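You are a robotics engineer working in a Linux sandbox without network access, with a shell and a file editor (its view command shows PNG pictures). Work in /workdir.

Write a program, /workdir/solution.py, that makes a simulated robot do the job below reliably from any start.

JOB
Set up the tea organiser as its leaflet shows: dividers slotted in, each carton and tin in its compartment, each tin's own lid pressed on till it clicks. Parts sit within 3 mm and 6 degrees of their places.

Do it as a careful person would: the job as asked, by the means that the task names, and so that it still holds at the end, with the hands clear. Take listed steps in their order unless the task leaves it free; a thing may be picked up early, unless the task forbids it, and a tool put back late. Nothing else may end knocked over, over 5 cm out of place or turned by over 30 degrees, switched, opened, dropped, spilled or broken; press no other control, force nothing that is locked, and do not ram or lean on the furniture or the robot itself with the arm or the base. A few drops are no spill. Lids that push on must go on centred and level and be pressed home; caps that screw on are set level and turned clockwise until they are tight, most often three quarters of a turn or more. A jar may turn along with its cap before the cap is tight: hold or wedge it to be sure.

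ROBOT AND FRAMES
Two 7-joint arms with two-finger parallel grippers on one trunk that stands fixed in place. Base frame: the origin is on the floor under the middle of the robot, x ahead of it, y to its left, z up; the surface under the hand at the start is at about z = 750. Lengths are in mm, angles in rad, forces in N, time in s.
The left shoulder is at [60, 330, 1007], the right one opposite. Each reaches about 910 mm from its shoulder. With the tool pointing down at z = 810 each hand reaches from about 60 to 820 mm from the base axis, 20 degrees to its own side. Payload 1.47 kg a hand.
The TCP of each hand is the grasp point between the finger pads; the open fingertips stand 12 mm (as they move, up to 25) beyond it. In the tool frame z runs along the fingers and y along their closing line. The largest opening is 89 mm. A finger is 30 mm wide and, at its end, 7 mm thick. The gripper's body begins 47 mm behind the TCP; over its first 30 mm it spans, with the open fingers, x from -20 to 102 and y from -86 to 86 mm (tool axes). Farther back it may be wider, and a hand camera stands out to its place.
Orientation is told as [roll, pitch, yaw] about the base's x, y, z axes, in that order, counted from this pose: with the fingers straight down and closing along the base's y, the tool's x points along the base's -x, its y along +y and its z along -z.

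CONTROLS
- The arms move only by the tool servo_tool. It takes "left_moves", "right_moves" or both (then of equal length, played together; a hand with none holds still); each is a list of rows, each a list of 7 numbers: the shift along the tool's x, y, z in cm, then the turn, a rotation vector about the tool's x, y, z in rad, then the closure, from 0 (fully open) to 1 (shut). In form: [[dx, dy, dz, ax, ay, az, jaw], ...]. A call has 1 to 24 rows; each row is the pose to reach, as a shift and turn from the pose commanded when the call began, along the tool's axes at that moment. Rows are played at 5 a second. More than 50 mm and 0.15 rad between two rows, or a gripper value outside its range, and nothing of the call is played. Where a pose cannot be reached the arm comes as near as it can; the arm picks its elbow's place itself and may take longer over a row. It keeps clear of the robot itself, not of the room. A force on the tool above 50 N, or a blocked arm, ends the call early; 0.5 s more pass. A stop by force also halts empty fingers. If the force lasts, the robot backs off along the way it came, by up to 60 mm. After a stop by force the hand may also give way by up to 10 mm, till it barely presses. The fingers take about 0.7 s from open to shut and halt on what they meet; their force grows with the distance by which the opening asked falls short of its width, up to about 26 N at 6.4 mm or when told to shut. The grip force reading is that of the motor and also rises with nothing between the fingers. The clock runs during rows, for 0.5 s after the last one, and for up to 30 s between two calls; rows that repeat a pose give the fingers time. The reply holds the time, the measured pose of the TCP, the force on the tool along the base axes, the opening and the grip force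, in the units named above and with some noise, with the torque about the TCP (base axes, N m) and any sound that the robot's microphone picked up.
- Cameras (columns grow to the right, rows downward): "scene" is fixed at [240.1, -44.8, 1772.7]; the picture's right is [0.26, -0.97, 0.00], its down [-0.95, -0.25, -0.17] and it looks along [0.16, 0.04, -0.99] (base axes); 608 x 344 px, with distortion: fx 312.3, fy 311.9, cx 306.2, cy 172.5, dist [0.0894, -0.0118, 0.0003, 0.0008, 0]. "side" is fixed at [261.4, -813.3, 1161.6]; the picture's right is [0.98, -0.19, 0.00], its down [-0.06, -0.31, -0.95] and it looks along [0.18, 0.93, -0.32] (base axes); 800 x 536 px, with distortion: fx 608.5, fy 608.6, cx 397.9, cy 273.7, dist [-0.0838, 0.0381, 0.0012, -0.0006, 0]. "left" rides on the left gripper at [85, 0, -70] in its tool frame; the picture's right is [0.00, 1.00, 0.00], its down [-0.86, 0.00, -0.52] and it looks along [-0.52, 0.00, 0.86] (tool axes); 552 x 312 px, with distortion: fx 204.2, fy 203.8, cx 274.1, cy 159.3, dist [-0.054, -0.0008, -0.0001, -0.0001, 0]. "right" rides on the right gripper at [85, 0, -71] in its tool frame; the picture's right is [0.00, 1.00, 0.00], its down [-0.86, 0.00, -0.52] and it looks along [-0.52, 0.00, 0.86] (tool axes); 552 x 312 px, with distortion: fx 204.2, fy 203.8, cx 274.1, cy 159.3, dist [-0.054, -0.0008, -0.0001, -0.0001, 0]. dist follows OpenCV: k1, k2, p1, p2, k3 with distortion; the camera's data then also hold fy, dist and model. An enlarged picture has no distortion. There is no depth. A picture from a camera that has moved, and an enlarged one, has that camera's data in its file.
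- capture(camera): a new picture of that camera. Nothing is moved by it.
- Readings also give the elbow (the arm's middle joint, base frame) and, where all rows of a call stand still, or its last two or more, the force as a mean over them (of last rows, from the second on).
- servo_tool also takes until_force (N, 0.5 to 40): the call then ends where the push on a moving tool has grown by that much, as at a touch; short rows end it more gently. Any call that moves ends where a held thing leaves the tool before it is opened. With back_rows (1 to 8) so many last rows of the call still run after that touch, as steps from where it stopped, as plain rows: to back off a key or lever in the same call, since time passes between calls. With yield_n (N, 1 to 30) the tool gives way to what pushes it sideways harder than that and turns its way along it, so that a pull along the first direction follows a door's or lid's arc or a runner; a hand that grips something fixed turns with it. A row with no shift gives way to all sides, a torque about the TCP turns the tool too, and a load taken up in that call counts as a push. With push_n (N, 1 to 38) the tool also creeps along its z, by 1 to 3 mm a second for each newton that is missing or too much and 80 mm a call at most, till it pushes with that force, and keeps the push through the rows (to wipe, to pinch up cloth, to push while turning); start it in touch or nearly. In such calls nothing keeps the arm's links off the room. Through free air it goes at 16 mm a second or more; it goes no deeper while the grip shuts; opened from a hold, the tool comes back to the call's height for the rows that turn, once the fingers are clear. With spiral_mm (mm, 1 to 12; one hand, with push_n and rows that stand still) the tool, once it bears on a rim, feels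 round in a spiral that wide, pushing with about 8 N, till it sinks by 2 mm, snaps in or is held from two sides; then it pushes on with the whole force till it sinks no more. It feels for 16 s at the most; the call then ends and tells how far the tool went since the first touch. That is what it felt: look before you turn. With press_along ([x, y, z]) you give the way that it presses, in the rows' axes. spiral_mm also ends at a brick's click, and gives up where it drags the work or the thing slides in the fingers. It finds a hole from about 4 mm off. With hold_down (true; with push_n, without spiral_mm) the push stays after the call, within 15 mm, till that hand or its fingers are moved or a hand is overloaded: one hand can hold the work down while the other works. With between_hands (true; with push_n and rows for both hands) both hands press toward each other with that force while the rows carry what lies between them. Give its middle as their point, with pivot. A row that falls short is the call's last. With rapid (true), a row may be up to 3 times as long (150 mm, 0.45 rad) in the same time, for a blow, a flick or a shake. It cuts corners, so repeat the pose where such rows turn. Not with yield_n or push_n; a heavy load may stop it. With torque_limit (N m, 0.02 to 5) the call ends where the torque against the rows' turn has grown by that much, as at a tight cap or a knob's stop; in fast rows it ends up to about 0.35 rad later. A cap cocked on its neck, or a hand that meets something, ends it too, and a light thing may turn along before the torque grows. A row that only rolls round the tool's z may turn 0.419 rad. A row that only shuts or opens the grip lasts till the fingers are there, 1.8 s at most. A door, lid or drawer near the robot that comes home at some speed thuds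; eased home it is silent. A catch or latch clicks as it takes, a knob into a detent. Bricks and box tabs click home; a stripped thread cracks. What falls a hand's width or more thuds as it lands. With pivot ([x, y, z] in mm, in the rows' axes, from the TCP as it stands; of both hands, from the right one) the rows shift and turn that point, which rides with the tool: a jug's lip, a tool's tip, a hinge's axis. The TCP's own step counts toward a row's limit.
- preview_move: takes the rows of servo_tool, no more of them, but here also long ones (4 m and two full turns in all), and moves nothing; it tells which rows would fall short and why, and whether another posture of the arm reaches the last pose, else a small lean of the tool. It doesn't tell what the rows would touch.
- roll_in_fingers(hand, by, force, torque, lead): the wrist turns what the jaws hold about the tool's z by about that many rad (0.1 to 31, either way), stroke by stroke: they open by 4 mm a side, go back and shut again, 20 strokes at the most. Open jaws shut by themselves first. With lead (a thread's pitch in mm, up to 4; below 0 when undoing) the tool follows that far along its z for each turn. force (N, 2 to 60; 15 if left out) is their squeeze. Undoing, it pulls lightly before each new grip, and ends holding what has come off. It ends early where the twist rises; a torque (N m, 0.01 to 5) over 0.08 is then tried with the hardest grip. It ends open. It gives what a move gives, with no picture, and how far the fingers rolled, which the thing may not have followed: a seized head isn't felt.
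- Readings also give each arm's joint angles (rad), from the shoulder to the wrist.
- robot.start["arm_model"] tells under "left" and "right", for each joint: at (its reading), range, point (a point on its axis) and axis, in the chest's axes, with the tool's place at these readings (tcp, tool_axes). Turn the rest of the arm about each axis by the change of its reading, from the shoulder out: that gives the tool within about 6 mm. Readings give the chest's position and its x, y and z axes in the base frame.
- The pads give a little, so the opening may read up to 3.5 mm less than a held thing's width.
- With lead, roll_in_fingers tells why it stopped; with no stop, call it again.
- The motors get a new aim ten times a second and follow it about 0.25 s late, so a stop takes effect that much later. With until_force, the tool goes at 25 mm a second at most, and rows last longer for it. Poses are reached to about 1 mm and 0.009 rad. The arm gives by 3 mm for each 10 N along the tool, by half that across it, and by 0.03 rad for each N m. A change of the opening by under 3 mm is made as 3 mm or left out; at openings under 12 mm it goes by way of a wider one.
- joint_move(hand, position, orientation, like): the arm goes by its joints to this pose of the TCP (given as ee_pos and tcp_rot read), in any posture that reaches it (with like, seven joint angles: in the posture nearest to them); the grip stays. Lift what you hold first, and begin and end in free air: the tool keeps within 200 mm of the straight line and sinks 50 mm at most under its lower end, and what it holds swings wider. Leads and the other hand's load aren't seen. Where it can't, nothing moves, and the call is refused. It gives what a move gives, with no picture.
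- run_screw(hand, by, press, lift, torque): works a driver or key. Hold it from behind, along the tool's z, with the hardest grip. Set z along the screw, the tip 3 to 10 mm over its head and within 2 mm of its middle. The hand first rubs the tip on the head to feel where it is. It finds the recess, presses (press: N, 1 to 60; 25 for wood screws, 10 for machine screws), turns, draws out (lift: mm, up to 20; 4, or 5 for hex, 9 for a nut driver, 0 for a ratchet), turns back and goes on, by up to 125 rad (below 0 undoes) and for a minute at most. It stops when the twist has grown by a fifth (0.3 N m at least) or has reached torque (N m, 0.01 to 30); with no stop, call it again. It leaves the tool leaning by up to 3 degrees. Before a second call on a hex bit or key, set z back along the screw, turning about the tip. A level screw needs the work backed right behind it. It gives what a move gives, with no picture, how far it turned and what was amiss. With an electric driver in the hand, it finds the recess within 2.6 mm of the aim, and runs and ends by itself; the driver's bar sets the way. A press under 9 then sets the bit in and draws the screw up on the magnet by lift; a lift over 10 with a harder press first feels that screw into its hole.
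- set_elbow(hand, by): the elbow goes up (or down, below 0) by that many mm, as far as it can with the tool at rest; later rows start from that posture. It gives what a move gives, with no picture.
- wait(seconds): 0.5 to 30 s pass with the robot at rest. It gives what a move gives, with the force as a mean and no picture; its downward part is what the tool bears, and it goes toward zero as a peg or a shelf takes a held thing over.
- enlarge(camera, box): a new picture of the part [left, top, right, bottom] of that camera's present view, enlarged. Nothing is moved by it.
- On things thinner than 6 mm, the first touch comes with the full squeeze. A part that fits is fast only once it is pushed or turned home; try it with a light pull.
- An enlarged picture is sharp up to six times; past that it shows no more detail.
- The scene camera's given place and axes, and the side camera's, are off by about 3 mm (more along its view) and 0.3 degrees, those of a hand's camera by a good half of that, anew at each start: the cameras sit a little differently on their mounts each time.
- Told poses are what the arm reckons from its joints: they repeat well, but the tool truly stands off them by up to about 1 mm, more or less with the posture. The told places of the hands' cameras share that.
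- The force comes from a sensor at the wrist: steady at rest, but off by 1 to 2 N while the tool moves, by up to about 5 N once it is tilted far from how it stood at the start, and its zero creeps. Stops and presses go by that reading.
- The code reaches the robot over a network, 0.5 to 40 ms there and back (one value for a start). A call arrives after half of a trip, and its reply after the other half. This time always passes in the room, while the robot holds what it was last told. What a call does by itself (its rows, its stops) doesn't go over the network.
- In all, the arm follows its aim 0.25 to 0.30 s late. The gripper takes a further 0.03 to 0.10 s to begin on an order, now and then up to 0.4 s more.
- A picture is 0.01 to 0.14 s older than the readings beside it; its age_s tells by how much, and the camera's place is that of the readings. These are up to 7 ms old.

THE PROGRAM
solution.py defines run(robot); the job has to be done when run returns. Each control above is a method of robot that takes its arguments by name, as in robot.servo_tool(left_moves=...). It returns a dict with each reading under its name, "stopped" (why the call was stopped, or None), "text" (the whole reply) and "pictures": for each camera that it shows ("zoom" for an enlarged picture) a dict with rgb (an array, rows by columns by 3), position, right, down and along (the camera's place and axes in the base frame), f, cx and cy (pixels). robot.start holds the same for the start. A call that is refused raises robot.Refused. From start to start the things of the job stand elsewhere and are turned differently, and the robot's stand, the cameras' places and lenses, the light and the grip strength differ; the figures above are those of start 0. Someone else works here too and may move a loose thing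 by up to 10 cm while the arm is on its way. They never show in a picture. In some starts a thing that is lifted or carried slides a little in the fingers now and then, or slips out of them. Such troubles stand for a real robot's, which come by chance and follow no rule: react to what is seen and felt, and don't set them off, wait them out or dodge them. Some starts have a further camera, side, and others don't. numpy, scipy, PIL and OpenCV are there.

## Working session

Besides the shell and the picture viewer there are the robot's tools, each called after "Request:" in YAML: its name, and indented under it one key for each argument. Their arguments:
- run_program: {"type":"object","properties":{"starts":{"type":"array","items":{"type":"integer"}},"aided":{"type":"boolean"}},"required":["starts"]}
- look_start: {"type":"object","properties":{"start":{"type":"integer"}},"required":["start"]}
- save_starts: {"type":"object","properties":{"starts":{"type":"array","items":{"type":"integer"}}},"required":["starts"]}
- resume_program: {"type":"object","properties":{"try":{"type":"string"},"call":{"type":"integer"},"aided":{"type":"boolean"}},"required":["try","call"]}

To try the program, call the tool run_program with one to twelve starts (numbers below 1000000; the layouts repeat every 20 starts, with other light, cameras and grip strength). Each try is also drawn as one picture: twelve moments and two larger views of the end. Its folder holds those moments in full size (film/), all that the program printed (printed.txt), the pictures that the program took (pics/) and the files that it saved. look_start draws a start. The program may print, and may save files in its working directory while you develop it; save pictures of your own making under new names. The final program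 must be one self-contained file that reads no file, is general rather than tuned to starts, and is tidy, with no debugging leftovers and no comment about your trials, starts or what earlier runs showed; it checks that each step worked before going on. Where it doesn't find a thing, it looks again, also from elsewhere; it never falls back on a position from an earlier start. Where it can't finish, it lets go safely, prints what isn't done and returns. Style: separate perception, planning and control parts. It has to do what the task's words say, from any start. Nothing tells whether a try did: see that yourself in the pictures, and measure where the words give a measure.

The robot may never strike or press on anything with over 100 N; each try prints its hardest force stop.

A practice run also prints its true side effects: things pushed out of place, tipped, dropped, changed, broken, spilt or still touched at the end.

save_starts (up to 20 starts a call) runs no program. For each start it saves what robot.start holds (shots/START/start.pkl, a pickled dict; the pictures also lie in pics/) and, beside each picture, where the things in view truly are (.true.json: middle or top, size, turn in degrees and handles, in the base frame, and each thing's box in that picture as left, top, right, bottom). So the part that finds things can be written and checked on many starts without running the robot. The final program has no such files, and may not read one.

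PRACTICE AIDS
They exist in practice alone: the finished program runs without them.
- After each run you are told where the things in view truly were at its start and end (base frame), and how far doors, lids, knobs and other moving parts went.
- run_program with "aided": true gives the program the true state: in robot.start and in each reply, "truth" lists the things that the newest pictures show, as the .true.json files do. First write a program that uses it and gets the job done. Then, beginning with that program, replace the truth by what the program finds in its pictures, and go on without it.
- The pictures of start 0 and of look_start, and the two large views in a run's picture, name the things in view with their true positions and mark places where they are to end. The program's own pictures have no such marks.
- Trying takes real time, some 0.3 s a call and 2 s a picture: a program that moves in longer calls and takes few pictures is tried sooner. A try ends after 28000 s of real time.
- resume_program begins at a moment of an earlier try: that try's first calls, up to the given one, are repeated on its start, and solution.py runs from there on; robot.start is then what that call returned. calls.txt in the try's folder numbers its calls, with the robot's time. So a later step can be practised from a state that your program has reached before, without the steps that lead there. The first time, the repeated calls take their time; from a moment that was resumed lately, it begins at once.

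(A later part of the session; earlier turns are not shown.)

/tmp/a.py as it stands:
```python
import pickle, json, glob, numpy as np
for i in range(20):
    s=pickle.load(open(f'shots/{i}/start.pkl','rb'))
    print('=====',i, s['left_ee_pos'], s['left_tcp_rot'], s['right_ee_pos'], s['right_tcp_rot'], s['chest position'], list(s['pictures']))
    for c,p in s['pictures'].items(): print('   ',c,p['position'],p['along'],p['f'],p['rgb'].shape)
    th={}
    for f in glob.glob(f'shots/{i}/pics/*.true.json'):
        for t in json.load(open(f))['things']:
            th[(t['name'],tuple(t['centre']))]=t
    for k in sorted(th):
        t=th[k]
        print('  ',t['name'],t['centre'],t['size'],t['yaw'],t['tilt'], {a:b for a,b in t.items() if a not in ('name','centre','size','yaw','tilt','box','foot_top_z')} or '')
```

View /tmp/v/sc0.png

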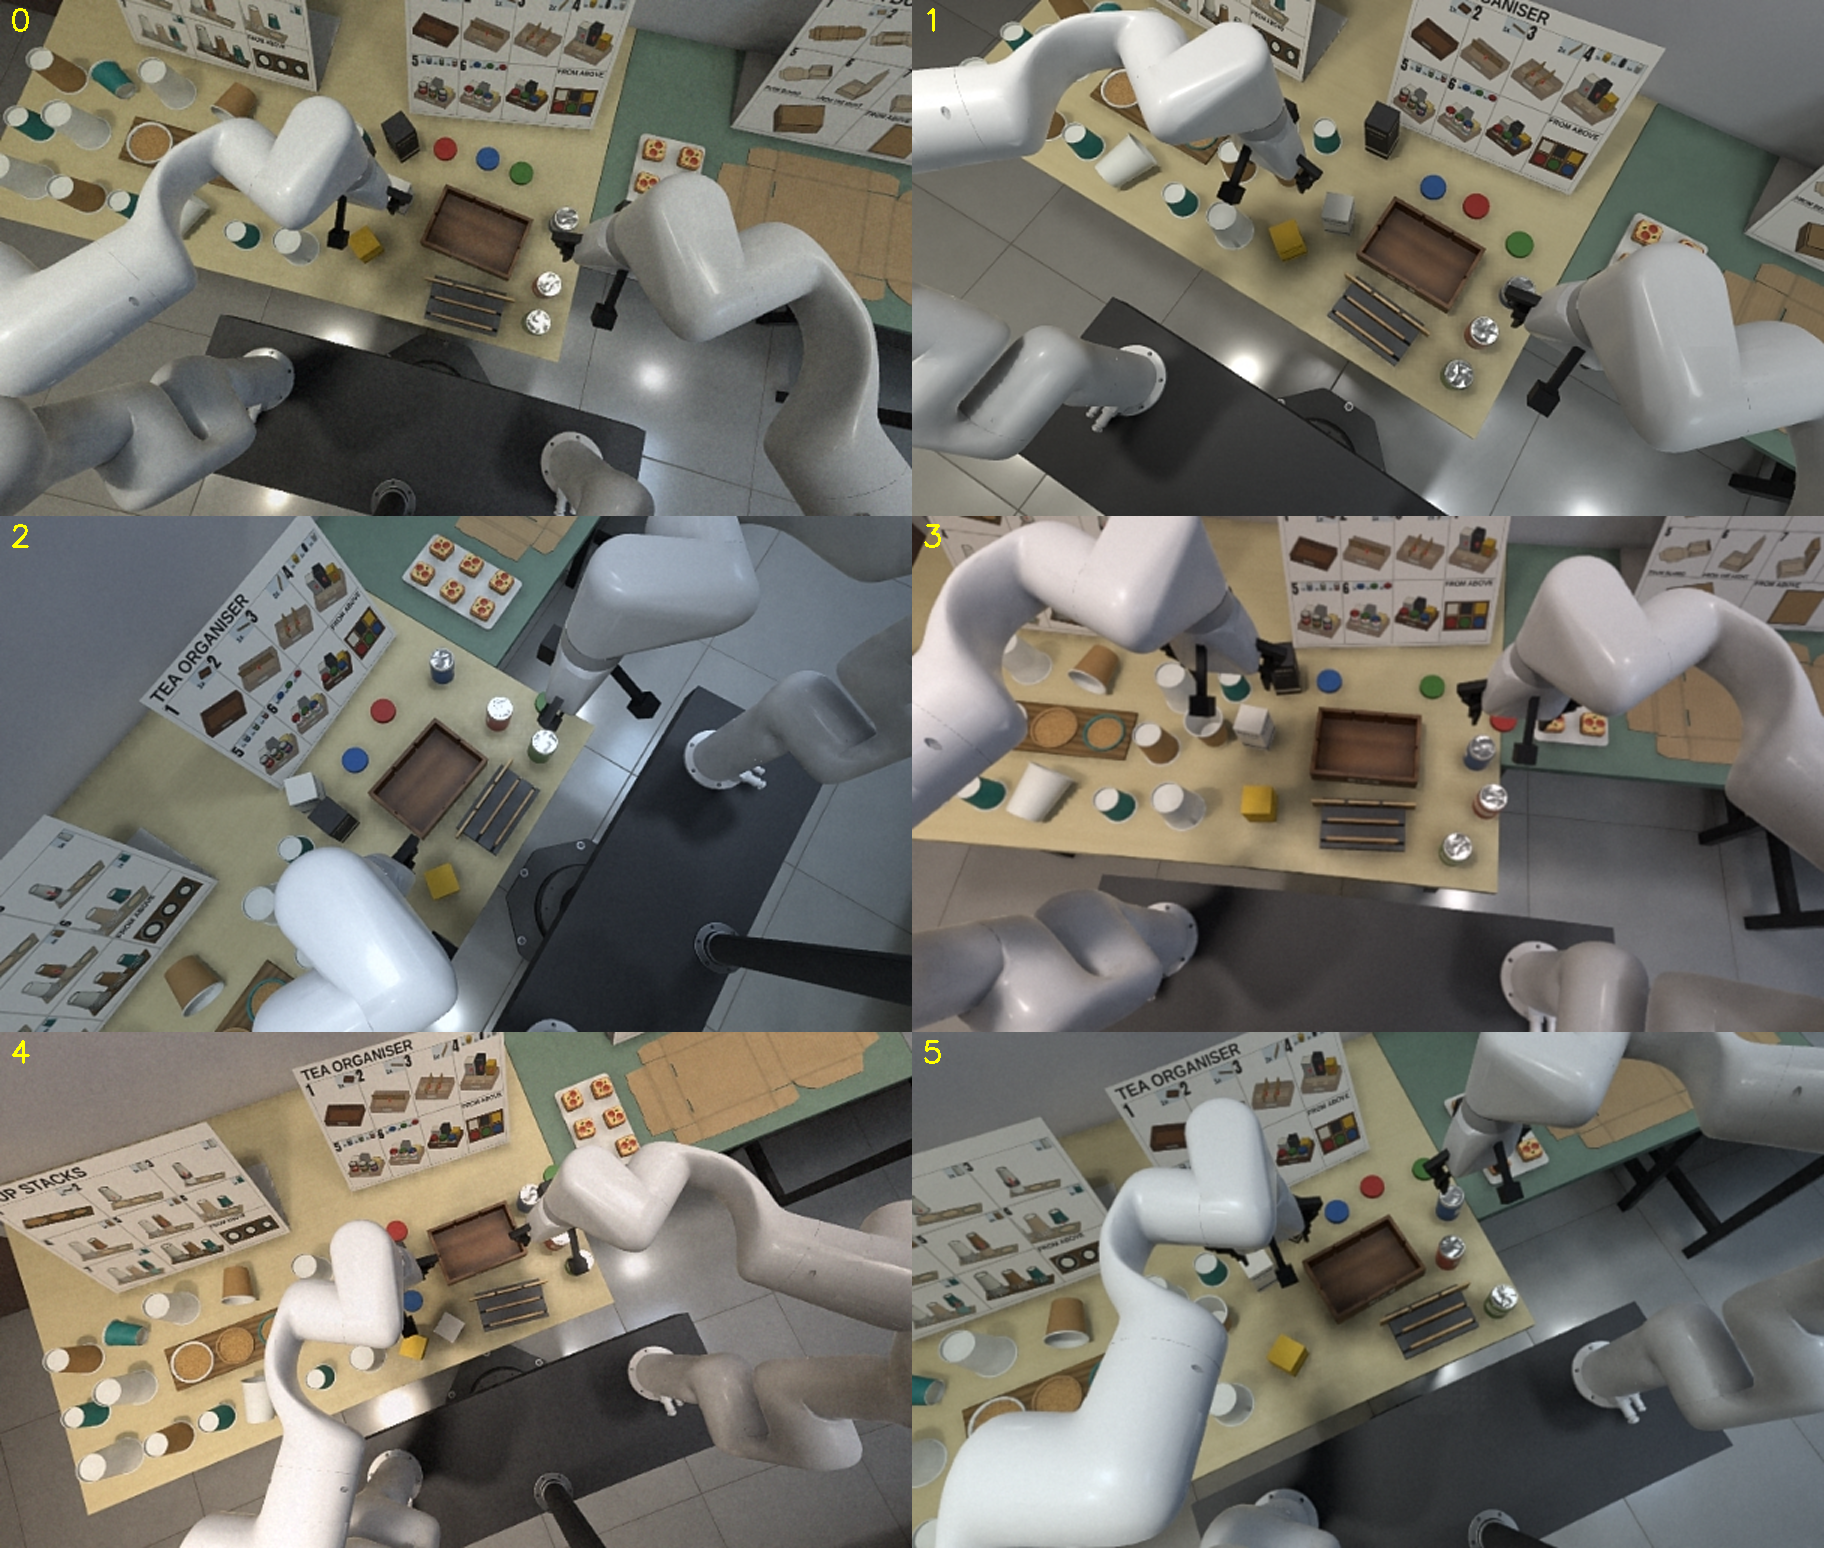

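```bash
cd /workdir; python3 /tmp/a.py | tail -n +231 | grep -v -E "^    (right|left|side)" | sed 's/\.0//g; s/\[52, 52, [0-9]*\]//; s/\[55, 55, 10\]//'
```

```text
   tea organiser [503, 50, 771] [206, 141, 42] -90 0 
===== 11 [375.8, 270.3, 1076.5] [0, 002, 002] [387.8, -53.2, 1053] [0, 0, 002] [-0.1, -0, 1006.9] ['scene', 'right', 'left', 'side']
    scene [ 261.9  234.6 1752.6] [ 0.2115 -0.1152 -0.9706] 280.9 (344, 608, 3)
   blue tea tin [558, -128, 783]  -139 0 
   blue tin lid [709, 242, 755]  28 0 
   divider stand [403, 61, 757] [160, 96, 15] -92 0 
   green tea tin [371, -134, 783]  -111 0 
   green tin lid [682, -128, 755]  -74 0 
   large paper cup [393, 390, 796] [80, 80, 92] -43 180 
   long divider [438, 60, 772] [196, 5, 36] -92 0 
   medium paper cup [553, 365, 789] [72, 72, 78] -70 0 
   red tea tin [461, -110, 783]  -94 0 
   red tin lid [718, -1, 755]  -59 0 
   short divider [368, 63, 772] [131, 5, 36] -92 0 
   short divider [403, 61, 772] [131, 5, 36] -92 0 
   stirrer carton [578, 225, 806]  -144 0 
   sugar carton [471, 214, 794]  -31 0 
   sweetener carton [374, 254, 784]  9 0 
   tea organiser [565, 52, 771] [206, 141, 42] -89 0 
===== 12 [380.6, 92.8, 1063.7] [0, 0, 002] [420.1, -194.7, 1085.7] [0, 0, 0] [0, 0, 1007] ['scene', 'right', 'left', 'side']
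    scene [ 243.4  -16.  1817.4] [ 0.1108 -0074 -0.9938] 342.5 (344, 608, 3)
   blue tea tin [430, -251, 783]  -102 0 
   blue tin lid [600, 15, 755]  -11 0 
   divider stand [282, -26, 757] [160, 96, 15] -97 0 
   green tea tin [314, -187, 783]  -52 0 
   green tin lid [558, -223, 755]  63 0 
   large paper cup [293, 290, 796] [80, 80, 92] -43 180 
   long divider [317, -30, 772] [196, 5, 36] -97 0 
   medium paper cup [453, 265, 789] [72, 72, 78] -70 0 
   red tea tin [317, -297, 783]  66 0 
   red tin lid [585, -131, 755]  -95 0 
   short divider [247, -22, 772] [131, 5, 36] -97 0 
   short divider [282, -26, 772] [131, 5, 36] -97 0 
   stirrer carton [497, 141, 806]  -74 0 
   sugar carton [584, 101, 794]  -119 0 
   sweetener carton [373, 151, 784]  -135 0 
   tea organiser [439, -66, 771] [206, 141, 42] 91 0 
===== 13 [429, 174.6, 1002] [0, 0, 002] [497.7, -265.7, 1001.2] [-002, 0, 002] [0.1, -0, 1006.8] ['scene', 'right', 'left', 'side']
    scene [  63.8 -157.7 2121.1] [ 0.2795  0.1596 -0.9468] 452.7 (344, 608, 3)
   blue tea tin [471, -187, 783]  -93 0 
   blue tin lid [584, -14, 755]  66 0 
   green tea tin [254, -122, 783]  -93 0 
   green tin lid [579, -248, 755]  110 0 
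   long divider [329, 48, 772] [196, 5, 36] -81 0 
   medium paper cup [453, 315, 789] [72, 72, 78] -70 0 
   pizza square [545, -356, 769] [46, 46, 18] -86 0 
   red tea tin [379, -184, 783]  -84 0 
   red tin lid [588, -155, 755]  -4 0 
   short divider [260, 37, 772] [131, 5, 36] -81 0 
   short divider [295, 43, 772] [131, 5, 36] -81 0 
   small paper cup [560, 290, 780] [63, 63, 60] 98 180 
   stirrer carton [589, 103, 806]  -64 0 
   sugar carton [539, 190, 794]  -107 0 
   sweetener carton [425, 170, 784]  -20 0 
   tea organiser [448, -8, 771] [206, 141, 42] 94 0 
===== 14 [384.1, 257.6, 1067.1] [0, -003, 002] [453.3, -93.6, 1005.9] [0, 0, 0] [-0.1, -0.1, 1006.9] ['scene', 'right', 'left', 'side']
    scene [ 222.2   92.5 1737.1] [ 0.2239 -0781 -0.9715] 288.8 (344, 608, 3)
   blue tea tin [369, -106, 783]  -90 0 
   blue tin lid [686, 212, 755]  134 0 
   divider stand [374, 56, 757] [160, 96, 15] -98 0 
   green tea tin [363, -199, 783]  -85 0 
   green tin lid [675, 114, 755]  -91 0 
   large paper cup [393, 390, 796] [80, 80, 92] -43 180 
   long divider [409, 51, 772] [196, 5, 36] -98 0 
   medium paper cup [553, 365, 789] [72, 72, 78] -70 0 
   red tea tin [462, -110, 783]  -59 0 
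   red tin lid [643, -140, 755]  -21 0 
   short divider [340, 61, 772] [131, 5, 36] -98 0 
   short divider [374, 56, 772] [131, 5, 36] -98 0 
   stirrer carton [575, 203, 806]  -161 0 
   sugar carton [486, 247, 794]  121 0 
   sweetener carton [374, 254, 784]  -49 0 
   tea organiser [553, 50, 771] [206, 141, 42] -90 0 
===== 15 [439.4, 246.8, 1047.7] [-002, 0, 0] [376, -108.2, 1100.8] [0, 0, 0] [0.1, 0.1, 1007] ['scene', 'right', 'left', 'side']
    scene [ 199.8  215.6 1743.2] [ 0.1859 -0.2253 -0.9564] 338.4 (344, 608, 3)
   blue tea tin [494, -172, 783]  -31 0 
   blue tin lid [606, 70, 755]  2 0 
   green tea tin [286, -114, 783]  36 0 
   green tin lid [597, -201, 755]  -103 0 
   large paper cup [533, 390, 796] [80, 80, 92] 98 180 
   long divider [312, 55, 772] [196, 5, 36] -80 0 
   medium paper cup [453, 315, 789] [72, 72, 78] -70 0 
   red tea tin [377, -198, 783]  -31 0 
   red tin lid [579, -118, 755]  -107 0 
   short divider [243, 43, 772] [131, 5, 36] -80 0 
   short divider [277, 49, 772] [131, 5, 36] -80 0 
   small paper cup [560, 290, 780] [63, 63, 60] 98 180 
   stirrer carton [589, 165, 806]  35 0 
   sugar carton [411, 199, 794]  74 0 
   sweetener carton [327, 216, 784]  -75 0 
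   tea organiser [445, 10, 771] [206, 141, 42] -94 0 
===== 16 [440.9, 141.6, 1041.2] [0, 0, 0] [413.5, -207.7, 1040.4] [0, 0, 0] [-0.1, 0.1, 1007] ['scene', 'right', 'left', 'side']
    scene [ 115.7   -4.4 1757.5] [ 0.2559 -0351 -0.9661] 324.1 (344, 608, 3)
   blue tea tin [474, -230, 783]  25 0 
   blue tin lid [521, 144, 755]  171 0 
   green tea tin [268, -254, 783]  177 0 
   green tin lid [610, -15, 755]  -21 0 
   large paper cup [293, 290, 796] [80, 80, 92] -43 180 
   long divider [304, -18, 772] [196, 5, 36] -93 0 
   medium paper cup [453, 265, 789] [72, 72, 78] -70 0 
   red tea tin [356, -234, 783]  11 0 
   red tin lid [586, -166, 755]  -78 0 
   short divider [234, -14, 772] [131, 5, 36] -93 0 
   short divider [269, -16, 772] [131, 5, 36] -93 0 
   small paper cup [560, 240, 780] [63, 63, 60] 98 180 
   stirrer carton [608, 72, 806]  -18 0 
   sugar carton [404, 165, 794]  -173 0 
   sweetener carton [309, 180, 784]  -168 0 
   tea organiser [455, -57, 771] [206, 141, 42] -85 0 
===== 17 [373.1, 119.6, 1103.4] [0, 0, 0] [389.3, -250.8, 1104] [0, -002, -002] [0.1, 0, 1006.8] ['scene', 'right', 'left', 'side']
    scene [ 275.9  -73.1 1816.9] [ 0.1219  0.1601 -0.9795] 385.3 (344, 608, 3)
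   blue tea tin [509, -249, 783]  25 0 
   blue tin lid [630, -32, 755]  -88 0 
   divider stand [335, -89, 757] [160, 96, 15] -78 0 
   green tea tin [299, -234, 783]  -96 0 
   green tin lid [630, -228, 755]  166 0 
   large paper cup [343, 290, 796] [80, 80, 92] -43 180 
   long divider [369, -82, 772] [196, 5, 36] -78 0 
   medium paper cup [503, 265, 789] [72, 72, 78] -70 0 
   red tea tin [406, -231, 783]  85 0 
   red tin lid [635, -127, 755]  -135 0 
   short divider [301, -96, 772] [131, 5, 36] -78 0 
   short divider [335, -89, 772] [131, 5, 36] -78 0 
   stirrer carton [521, 129, 806]  53 0 
   sugar carton [407, 92, 794]  -180 0 
   sweetener carton [323, 182, 784]  97 0 
   tea organiser [502, -65, 771] [206, 141, 42] -89 0 
===== 18 [443.3, 133.6, 1003] [0, 0, 002] [390.3, -248.3, 1072.7] [-004, -005, 003] [0.2, 0.3, 1006.9] ['scene', 'right', 'left', 'side']
    scene [ 150.7 -121.  1797.9] [ 0.2958  0.2085 -0.9322] 379.8 (344, 608, 3)
   blue tea tin [583, -225, 783]  35 0 
   blue tin lid [623, -21, 755]  -3 0 
   green tea tin [339, -272, 783]  -8 0 
   green tin lid [462, -254, 755]  -65 0 
   large paper cup [343, 290, 796] [80, 80, 92] -43 180 
   long divider [361, -24, 772] [196, 5, 36] -89 0 
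   medium paper cup [503, 265, 789] [72, 72, 78] -70 0 
   red tea tin [308, -191, 783]  107 0 
   red tin lid [629, -137, 755]  -107 0 
   short divider [291, -25, 772] [131, 5, 36] -89 0 
   short divider [326, -25, 772] [131, 5, 36] -89 0 
   small paper cup [610, 240, 780] [63, 63, 60] 98 180 
   stirrer carton [555, 139, 806]  -130 0 
   sugar carton [451, 121, 794]  -88 0 
   sweetener carton [313, 168, 784]  112 0 
   tea organiser [482, -43, 771] [206, 141, 42] -83 0 
===== 19 [458.4, 62.9, 1029.3] [002, 0, 0] [481.2, -336.3, 1025.9] [0, 0, 0] [-0.1, 0, 1007.1] ['scene', 'right', 'left', 'side']
    scene [ 351.7 -156.4 1801.2] [ 0.1021  0.1486 -0.9836] 382.7 (344, 608, 3)
   blue tea tin [599, -282, 783]  -109 0 
   blue tin lid [693, -139, 755]  -52 0 
   green tea tin [434, -319, 783]  169 0 
   green tin lid [684, -267, 755]  151 0 
   large paper cup [393, 240, 796] [80, 80, 92] -43 180 
   long divider [430, -141, 772] [196, 5, 36] -81 0 
   medium paper cup [553, 215, 789] [72, 72, 78] -70 0 
   pizza square [645, -456, 769] [46, 46, 18] -86 0 
   red tea tin [515, -300, 783]  -85 0 
   red tin lid [697, -13, 755]  17 0 
   short divider [361, -152, 772] [131, 5, 36] -81 0 
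   short divider [395, -147, 772] [131, 5, 36] -81 0 
   stirrer carton [473, 99, 806]  176 0 
   sugar carton [427, 12, 794]  78 0 
   sweetener carton [356, 94, 784]  -65 0 
   tea organiser [566, -97, 771] [206, 141, 42] -91 0 
```

View /tmp/v/sc6.png

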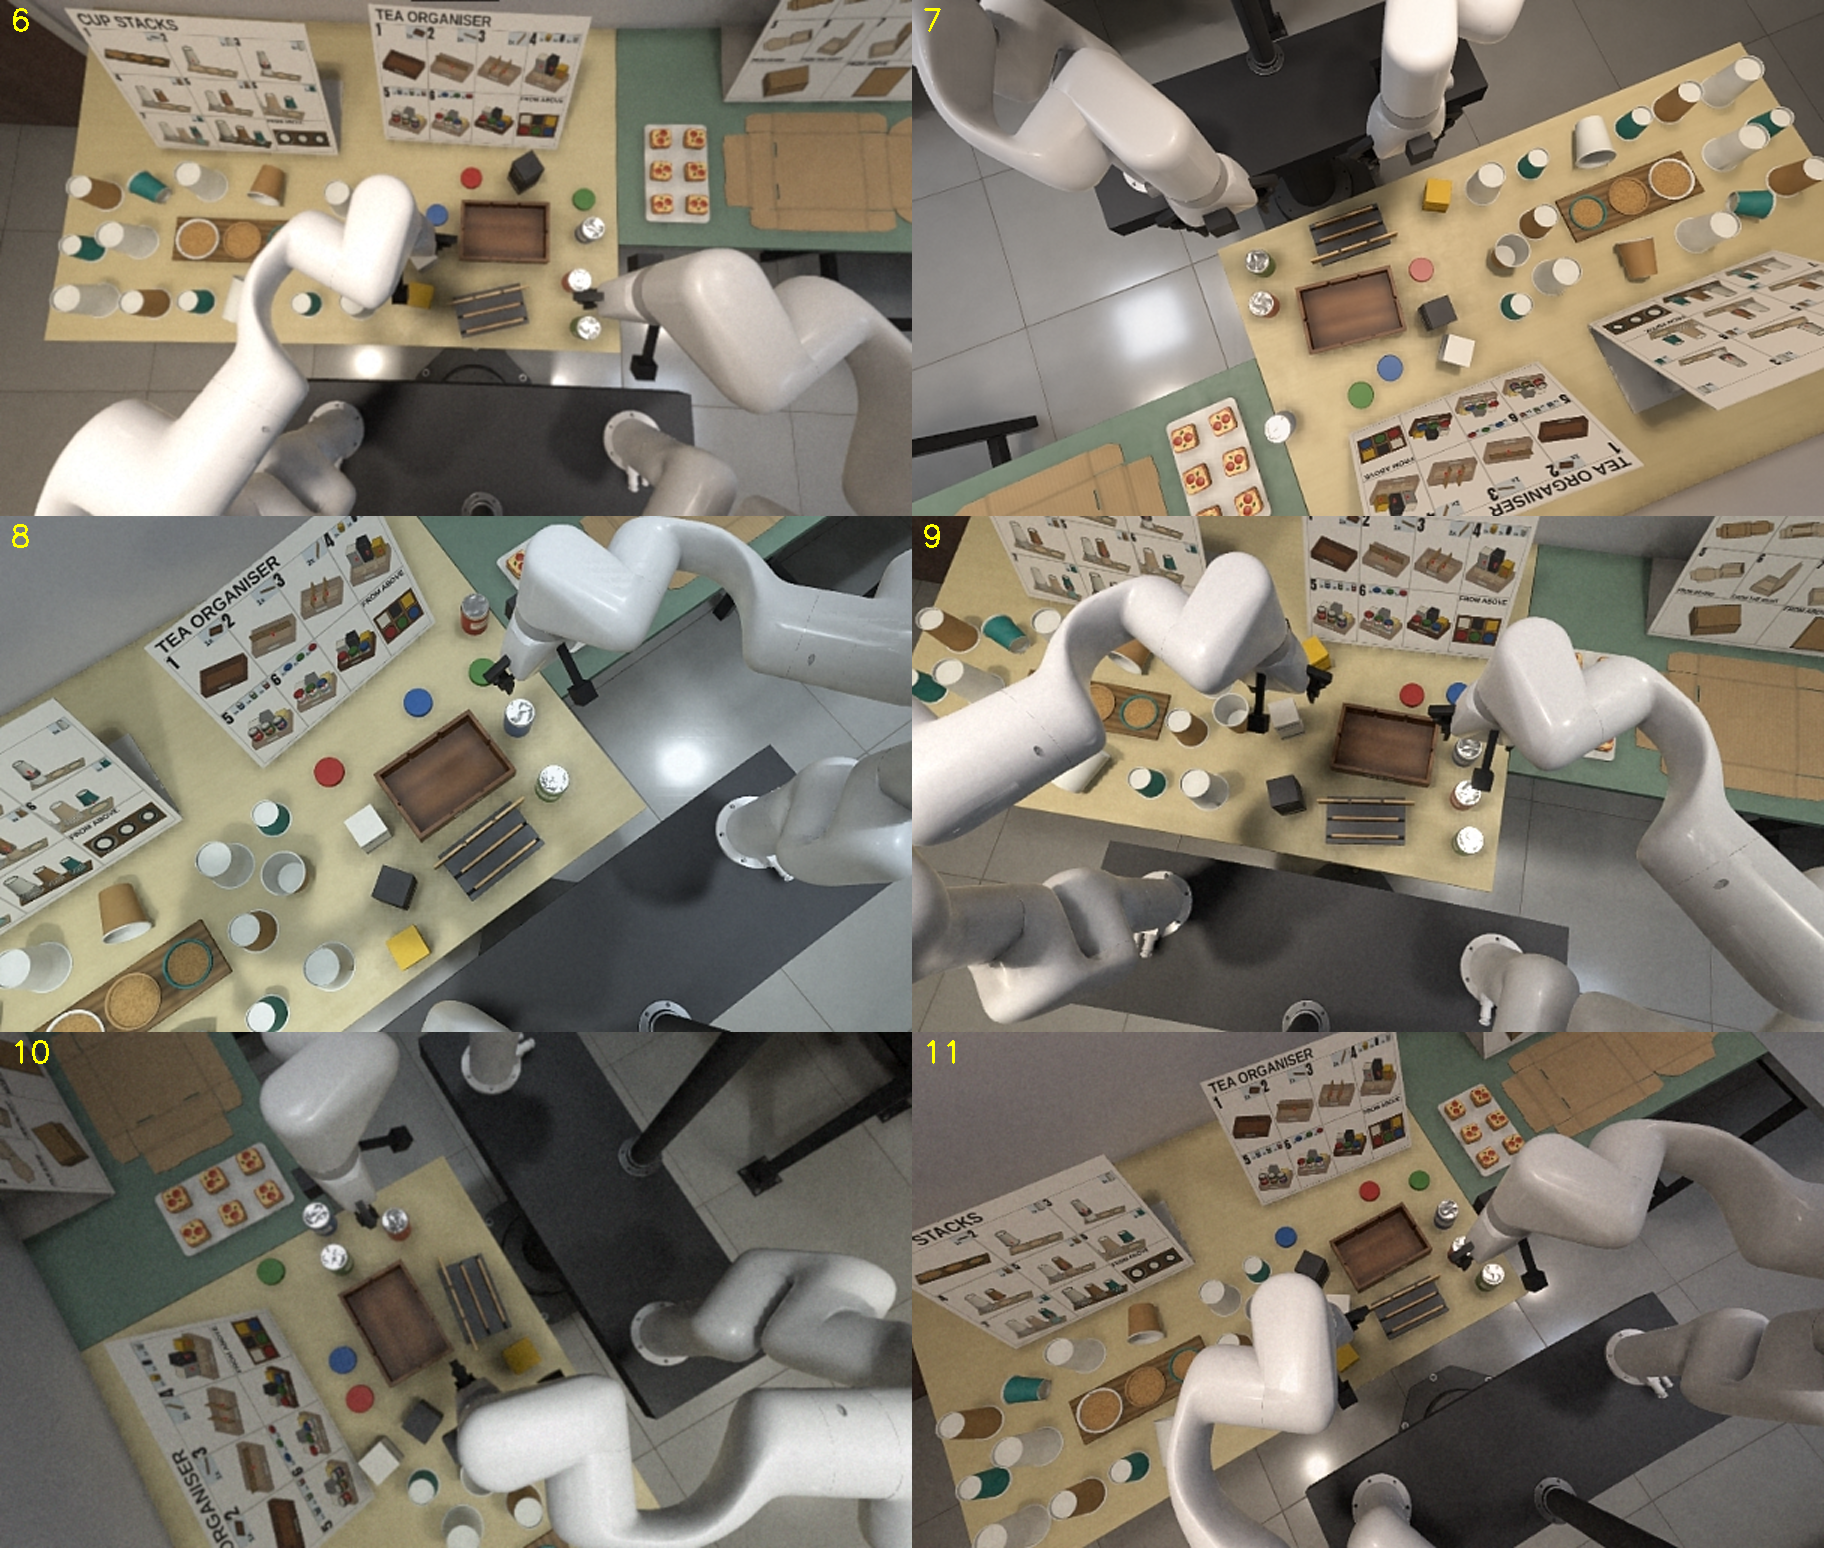

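View /tmp/v/sc12.png

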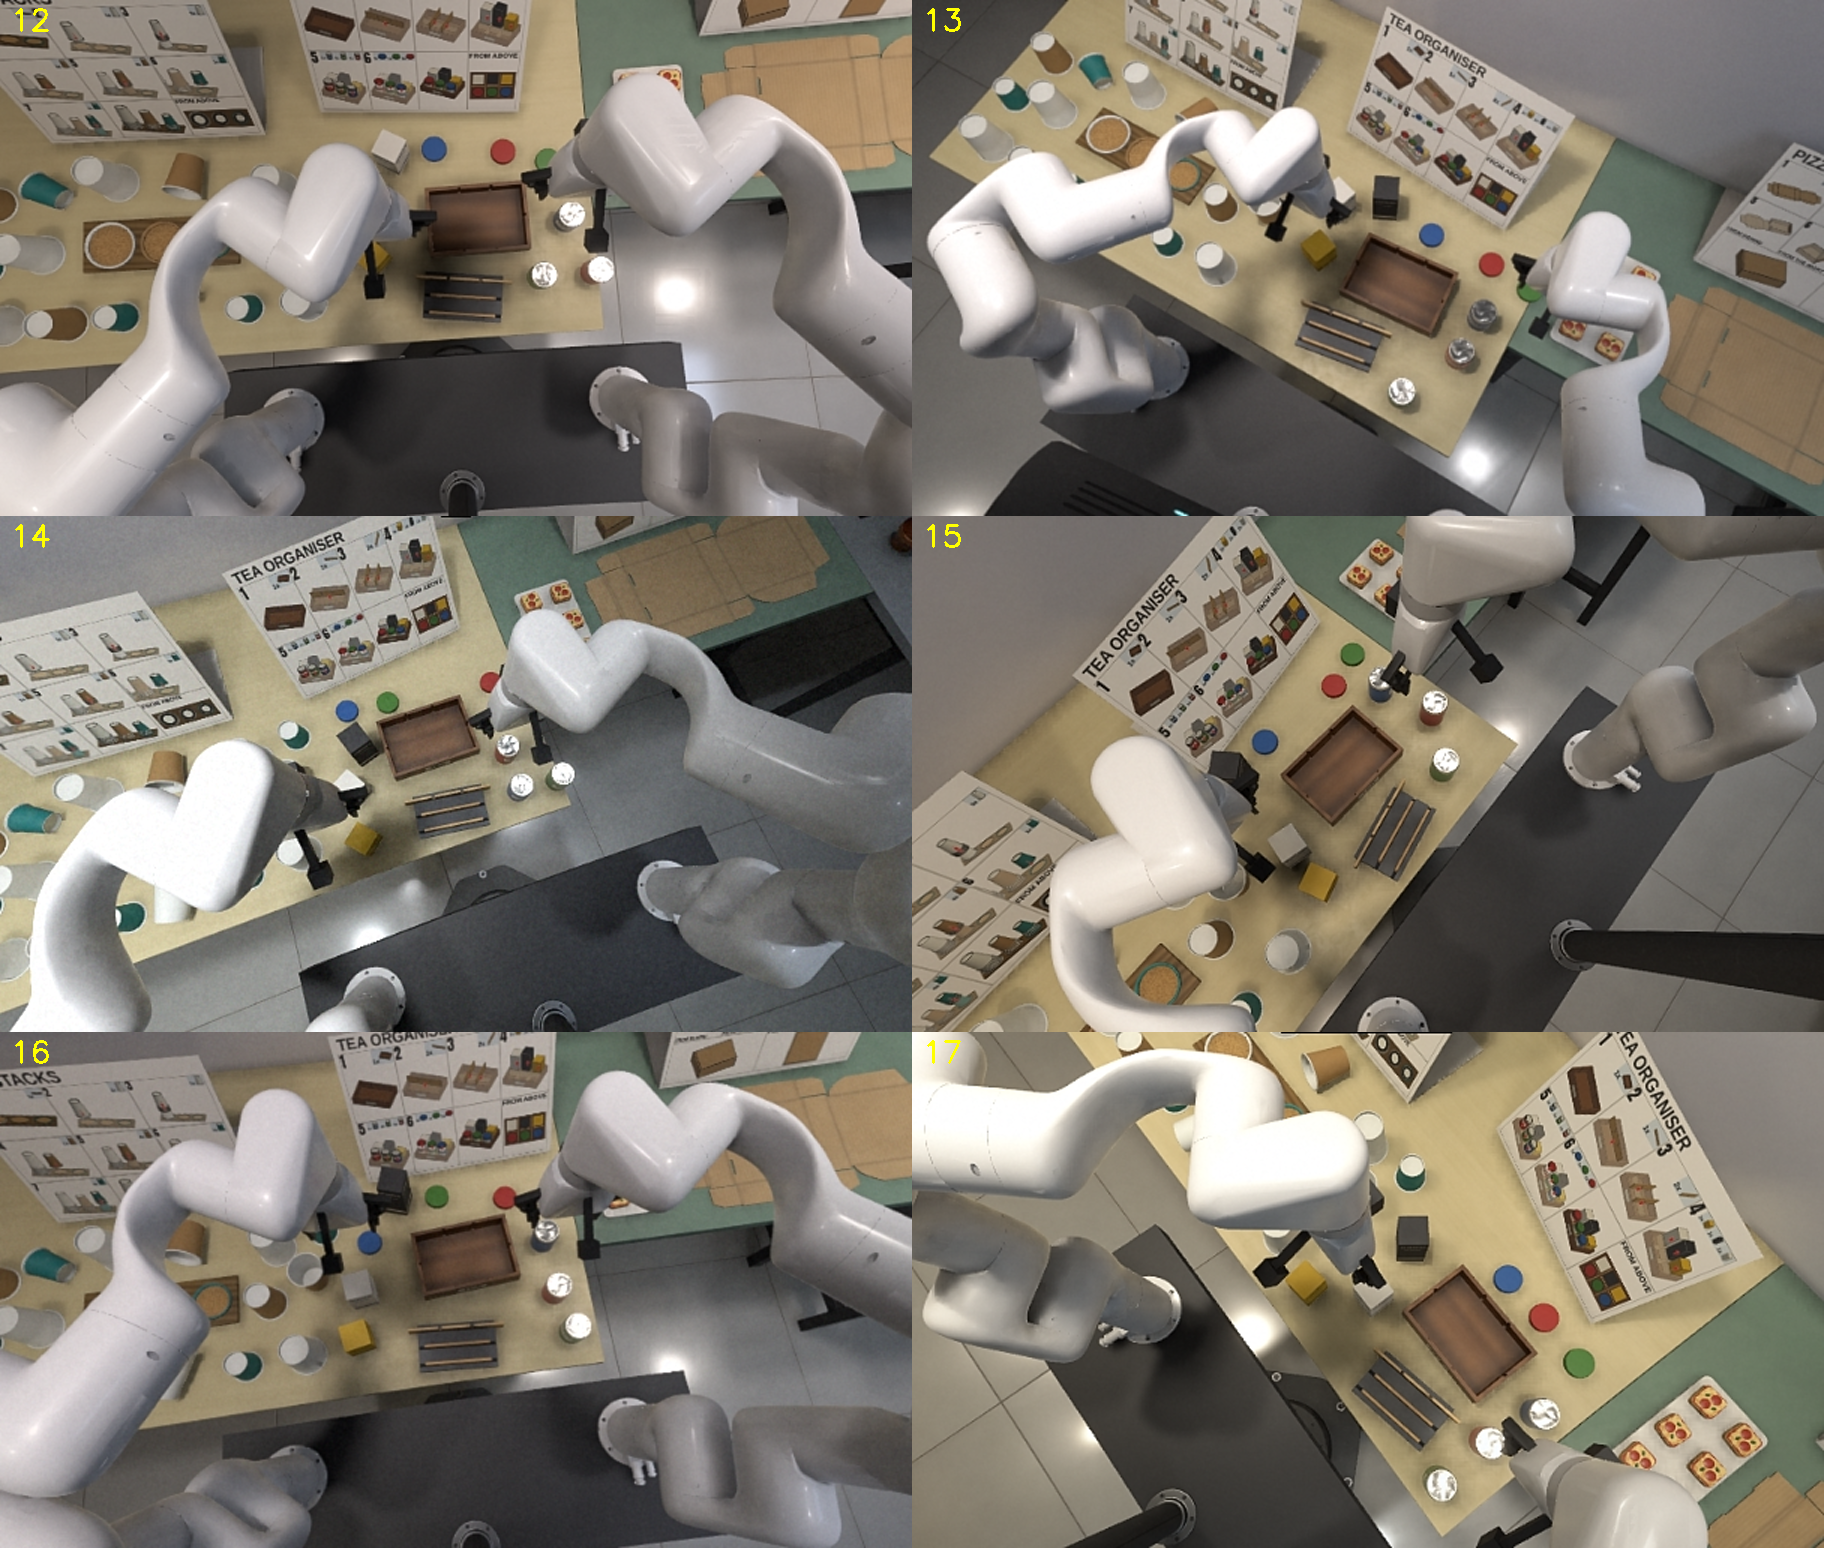

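```bash
cd /workdir; cat > solution.py <<'E'
import numpy as np, cv2, pickle, time
def proj(p, X):
    d=np.asarray(X,float)-p['position']
    x=d@p['right']/(d@p['along']); y=d@p['down']/(d@p['along'])
    k=p.get('dist',np.zeros(5)); r2=x*x+y*y
    s=1+k[0]*r2+k[1]*r2*r2
    return np.array([p['cx']+p['f']*x*s,p['cy']+p.get('fy',p['f'])*y*s])
def zoom(robot,cam,p,X,half):
    c=proj(p,X); h,w=p['rgb'].shape[:2]
    d=np.linalg.norm(np.asarray(X)-p['position']); hw=half*p['f']/d
    box=[max(0,c[0]-hw),max(0,c[1]-hw*h/w),min(w,c[0]+hw),min(h,c[1]+hw*h/w)]
    r=robot.enlarge(camera=cam,box=[int(b) for b in box])
    print(box,r['text']); z=r['pictures']['zoom']; print({k:(v if k!='rgb' else v.shape) for k,v in z.items()})
    return z
def run(robot):
    s=robot.start
    print([m for m in dir(robot)])
    print(s['truth'])
    org=[t for t in s['truth'] if t['name']=='tea organiser'][0]['centre']
    for cam in ('scene','side'):
        zoom(robot,cam,s['pictures'][cam],org,150)
    zoom(robot,'scene',s['pictures']['scene'],[org[0]+290,org[1],860],260)
    zoom(robot,'scene',s['pictures']['scene'],[org[0]+260,org[1]-60,810],150)
    zoom(robot,'side',s['pictures']['side'],[org[0]+290,org[1],860],260)
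    zoom(robot,'right',s['pictures']['right'],org,150)
    zoom(robot,'right',s['pictures']['right'],[org[0]-150,org[1],770],150)
E
```

```text
(no output)
```

Request:
run_program:
  starts: [0,12]
  aided: true

```text
start 0: the program ran to its end; ended at 0 s after 7 calls; force stops 0; side effects: none; picture: runs/002_start0/film.png
truly, at the start (base frame, mm): tea organiser middle [472.0, -23.0, 771.0], turned -98.0 degrees; long divider middle [348.0, -39.0, 772.0], turned -89.0 degrees; short divider middle [278.0, -40.0, 772.0], turned -89.0 degrees; short divider middle [313.0, -39.0, 772.0], turned -89.0 degrees; red tea tin middle [396.0, -194.0, 783.0], turned -86.0 degrees; green tea tin middle [315.0, -190.0, 783.0], turned -168.0 degrees; blue tea tin middle [541.0, -197.0, 783.0], turned -113.0 degrees; sugar carton middle [502.0, 164.0, 794.0], turned -9.0 degrees; stirrer carton middle [625.0, 188.0, 806.0], turned 51.0 degrees; sweetener carton middle [382.0, 199.0, 784.0], turned 140.0 degrees; red tin lid middle [647.0, 96.0, 755.0], turned 58.0 degrees; green tin lid middle [636.0, -85.0, 755.0], turned -6.0 degrees; blue tin lid middle [650.0, -4.0, 755.0], turned 99.0 degrees; large paper cup middle [343.0, 340.0, 796.0], turned -43.0 degrees; medium paper cup middle [503.0, 315.0, 789.0], turned -70.0 degrees; small paper cup middle [610.0, 290.0, 780.0], turned 98.0 degrees
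truly, at the end (base frame, mm): tea organiser middle [472.0, -23.0, 771.0], turned -98.0 degrees; long divider middle [348.0, -39.0, 772.0], turned -89.0 degrees; short divider middle [278.0, -40.0, 772.0], turned -89.0 degrees; short divider middle [313.0, -39.0, 772.0], turned -89.0 degrees; red tea tin middle [396.0, -194.0, 783.0], turned -86.0 degrees; green tea tin middle [315.0, -190.0, 783.0], turned -168.0 degrees; blue tea tin middle [541.0, -197.0, 783.0], turned -113.0 degrees; sugar carton middle [502.0, 164.0, 794.0], turned -9.0 degrees; stirrer carton middle [625.0, 188.0, 806.0], turned 51.0 degrees; sweetener carton middle [382.0, 199.0, 784.0], turned 140.0 degrees; red tin lid middle [647.0, 96.0, 755.0], turned 58.0 degrees; green tin lid middle [636.0, -85.0, 755.0], turned -6.0 degrees; blue tin lid middle [650.0, -4.0, 755.0], turned 99.0 degrees; large paper cup middle [343.0, 340.0, 796.0], turned -43.0 degrees; medium paper cup middle [503.0, 315.0, 789.0], turned -70.0 degrees; small paper cup middle [610.0, 290.0, 780.0], turned 98.0 degrees
p.float64(535.4377817178693), np.float64(414.7477840762511)] 3.95 times; it has an f, cx and cy of its own
{'position': array([ 261.4, -813.3, 1161.6]), 'right': array([ 0.9813, -0.1926,  0.    ]), 'down': array([-0.0617, -0.3142, -0.9474]), 'along': array([ 0.1825,  0.9296, -0.3202]), 'f': 2403.7, 'cx': 253.4, 'cy': -20.9, 'age_s': 0.084, 'rgb': (538, 800, 3)}
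[np.float64(265.27073973991463), np.float64(16.892144290251316), np.float64(419.6973305512243), np.float64(104.26508382822917)] 4.00 times; it has an f, cx and cy of its own
{'position': array([ 240.1,  -44.8, 1772.7]), 'right': array([ 0.2571, -0.9664,  0.    ]), 'down': array([-0.9526, -0.2535, -0.168 ]), 'along': array([ 0.1624,  0.0432, -0.9858]), 'f': 1248.7, 'cx': 163.8, 'cy': 614.4, 'age_s': 0.106, 'rgb': (346, 608, 3)}
[np.float64(313.0433432012762), np.float64(56.90617828716803), np.float64(399.6517794046911), np.float64(105.90831982331069)] 7.12 times; it has an f, cx and cy of its own
{'position': array([ 240.1,  -44.8, 1772.7]), 'right': array([ 0.2571, -0.9664,  0.    ]), 'down': array([-0.9526, -0.2535, -0.168 ]), 'along': array([ 0.1624,  0.0432, -0.9858]), 'f': 2223.5, 'cx': -46.2, 'cy': 820.9, 'age_s': 0.069, 'rgb': (346, 608, 3)}
[np.float64(458.1717013242724), np.float64(170.12374425085721), np.float64(780.0891867570847), np.float64(385.80845949084136)] 2.39 times; it has an f, cx and cy of its own
{'position': array([ 261.4, -813.3, 1161.6]), 'right': array([ 0.9813, -0.1926,  0.    ]), 'down': array([-0.0617, -0.3142, -0.9474]), 'along': array([ 0.1825,  0.9296, -0.3202]), 'f': 1455.5, 'cx': -143.9, 'cy': 260.1, 'age_s': 0.06, 'rgb': (538, 800, 3)}
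[np.float64(303.20900272088966), np.float64(86.32465717574198), np.float64(440.0626764562403), np.float64(163.67673363485324)] 3.80 times; it has an f, cx and cy of its own
{'position': array([ 323.9, -216.7, 1146.6]), 'right': array([-2.1e-03,  1.0e+00, -5.0e-04]), 'down': array([0.8546, 0.0021, 0.5192]), 'along': array([ 5.192e-01,  7.000e-04, -8.546e-01]), 'f': 775.9, 'cx': -110.3, 'cy': 296.4, 'age_s': 0.022, 'rgb': (315, 552, 3)}
[np.float64(319.73590370903), 0, np.float64(464.4506422142342), np.float64(80.39643989667827)] 3.23 times; it has an f, cx and cy of its own
{'position': array([ 323.9, -216.6, 1146.6]), 'right': array([-2.1e-03,  1.0e+00, -4.0e-04]), 'down': array([0.8546, 0.0021, 0.5192]), 'along': array([ 5.192e-01,  8.000e-04, -8.546e-01]), 'f': 660.4, 'cx': -139.5, 'cy': 574.4, 'age_s': 0.018, 'rgb': (315, 552, 3)}

start 12: the program ran to its end; ended at 0 s after 7 calls; force stops 0; side effects: none; picture: runs/002_start12/film.png
truly, at the start (base frame, mm): tea organiser middle [439.0, -66.0, 771.0], turned 91.0 degrees; long divider middle [317.0, -30.0, 772.0], turned -97.0 degrees; short divider middle [247.0, -22.0, 772.0], turned -97.0 degrees; short divider middle [282.0, -26.0, 772.0], turned -97.0 degrees; red tea tin middle [317.0, -297.0, 783.0], turned 66.0 degrees; green tea tin middle [314.0, -187.0, 783.0], turned -52.0 degrees; blue tea tin middle [430.0, -251.0, 783.0], turned -102.0 degrees; sugar carton middle [584.0, 101.0, 794.0], turned -119.0 degrees; stirrer carton middle [497.0, 141.0, 806.0], turned -74.0 degrees; sweetener carton middle [373.0, 151.0, 784.0], turned -135.0 degrees; red tin lid middle [585.0, -131.0, 755.0], turned -95.0 degrees; green tin lid middle [558.0, -223.0, 755.0], turned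 63.0 degrees; blue tin lid middle [600.0, 15.0, 755.0], turned -11.0 degrees; large paper cup middle [293.0, 290.0, 796.0], turned -43.0 degrees; medium paper cup middle [453.0, 265.0, 789.0], turned -70.0 degrees; divider stand middle [282.0, -26.0, 757.0], turned -97.0 degrees
truly, at the end (base frame, mm): tea organiser middle [439.0, -66.0, 771.0], turned 91.0 degrees; long divider middle [317.0, -30.0, 772.0], turned -97.0 degrees; short divider middle [247.0, -22.0, 772.0], turned -97.0 degrees; short divider middle [282.0, -26.0, 772.0], turned -97.0 degrees; red tea tin middle [317.0, -297.0, 783.0], turned 66.0 degrees; green tea tin middle [314.0, -187.0, 783.0], turned -52.0 degrees; blue tea tin middle [430.0, -251.0, 783.0], turned -102.0 degrees; sugar carton middle [584.0, 101.0, 794.0], turned -119.0 degrees; stirrer carton middle [497.0, 141.0, 806.0], turned -74.0 degrees; sweetener carton middle [373.0, 151.0, 784.0], turned -135.0 degrees; red tin lid middle [585.0, -131.0, 755.0], turned -95.0 degrees; green tin lid middle [558.0, -223.0, 755.0], turned 63.0 degrees; blue tin lid middle [600.0, 15.0, 755.0], turned -11.0 degrees; large paper cup middle [293.0, 290.0, 796.0], turned -43.0 degrees; medium paper cup middle [453.0, 265.0, 789.0], turned -70.0 degrees; divider stand middle [282.0, -26.0, 757.0], turned -97.0 degrees
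7466), np.float64(266.4608913015528), np.float64(511.57421662805103), np.float64(403.988522100924)] 3.89 times; it has an f, cx and cy of its own
{'position': array([  60.8, -879.4, 1167.7]), 'right': array([ 0.9142, -0.4053,  0.    ]), 'down': array([-0.1294, -0.2919, -0.9477]), 'along': array([ 0.3841,  0.8663, -0.3193]), 'f': 2607.3, 'cx': 358.1, 'cy': 31.4, 'age_s': 0.023, 'rgb': (538, 800, 3)}
[np.float64(229.3721465587781), 0, np.float64(395.09697181904346), np.float64(89.03567028610587)] 3.70 times; it has an f, cx and cy of its own
{'position': array([ 243.4,  -16. , 1817.4]), 'right': array([-0.0667, -0.9978,  0.    ]), 'down': array([-0.9916,  0.0663, -0.111 ]), 'along': array([ 0.1108, -0.0074, -0.9938]), 'f': 1267.0, 'cx': 282.9, 'cy': 627.7, 'age_s': 0.036, 'rgb': (346, 608, 3)}
[np.float64(286.05155937316266), np.float64(32.36142826481593), np.float64(378.5281242193468), np.float64(84.68369521726224)] 6.67 times; it has an f, cx and cy of its own
{'position': array([ 243.4,  -16. , 1817.4]), 'right': array([-0.0667, -0.9978,  0.    ]), 'down': array([-0.9916,  0.0663, -0.111 ]), 'along': array([ 0.1108, -0.0074, -0.9938]), 'f': 2283.0, 'cx': 134.0, 'cy': 927.6, 'age_s': 0.023, 'rgb': (346, 608, 3)}
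[np.float64(415.87608557351314), np.float64(146.76803012070872), np.float64(734.0727786523526), np.float64(359.95981448353115)] 2.45 times; it has an f, cx and cy of its own
{'position': array([  60.8, -879.4, 1167.7]), 'right': array([ 0.9142, -0.4053,  0.    ]), 'down': array([-0.1294, -0.2919, -0.9477]), 'along': array([ 0.3841,  0.8663, -0.3193]), 'f': 1642.1, 'cx': -41.9, 'cy': 322.6, 'age_s': 0.05, 'rgb': (538, 800, 3)}
[np.float64(268.5754501922265), np.float64(60.2305992051005), np.float64(414.6404903681181), np.float64(142.7891001740827)] 3.63 times; it has an f, cx and cy of its own
{'position': array([ 334.5, -194.5, 1156.4]), 'right': array([9.e-04, 1.e+00, 7.e-04]), 'down': array([ 0.8563, -0.0012,  0.5166]), 'along': array([ 5.166e-01,  2.000e-04, -8.563e-01]), 'f': 740.8, 'cx': 22.1, 'cy': 377.2, 'age_s': 0.049, 'rgb': (315, 552, 3)}
[np.float64(280.92005753279625), 0, np.float64(430.43255611306176), np.float64(49.78748752822563)] 3.39 times; it has an f, cx and cy of its own
{'position': array([ 334.5, -194.5, 1156.4]), 'right': array([9.e-04, 1.e+00, 7.e-04]), 'down': array([ 0.8563, -0.0012,  0.5166]), 'along': array([ 5.166e-01,  2.000e-04, -8.563e-01]), 'f': 691.6, 'cx': -20.5, 'cy': 640.2, 'age_s': 0.026, 'rgb': (315, 552, 3)}
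```

Request:
look_start:
  start: 12

```text
clock: 0.0
left_ee_pos: [380.6, 92.8, 1063.7]
left_tcp_rot: [0.0, 0.0, 0.002]
left_contact_force: [0.0, 0.0, 0.0]
left_moment: [0.0, 0.0, 0.0]
left_grip_width: 88.7
left_grip_force: 0.1
left_joint angles: [0.873, -0.279, -0.204, 2.046, -0.058, 1.37, -2.45]
left_elbow: [47.9, 360.9, 1303.1]
right_ee_pos: [420.1, -194.7, 1085.7]
right_tcp_rot: [0.0, 0.0, 0.0]
right_contact_force: [0.0, 0.0, 0.0]
right_moment: [0.0, 0.0, 0.0]
right_grip_width: 88.7
right_grip_force: 0.1
right_joint angles: [1.419, -0.515, -0.805, 2.005, -0.365, 1.513, -2.436]
right_elbow: [80.9, -447.1, 1280.0]
chest position: [0.0, 0.0, 1007.0]
chest axes: [[1.0, 0.0004, 0.0], [-0.0004, 1.0, 0.0], [0.0, 0.0, 1.0]]
pictures: runs/003_start12/pics/000_scene.png, runs/003_start12/pics/000_right.png, runs/003_start12/pics/000_left.png, runs/003_start12/pics/000_side.png
```

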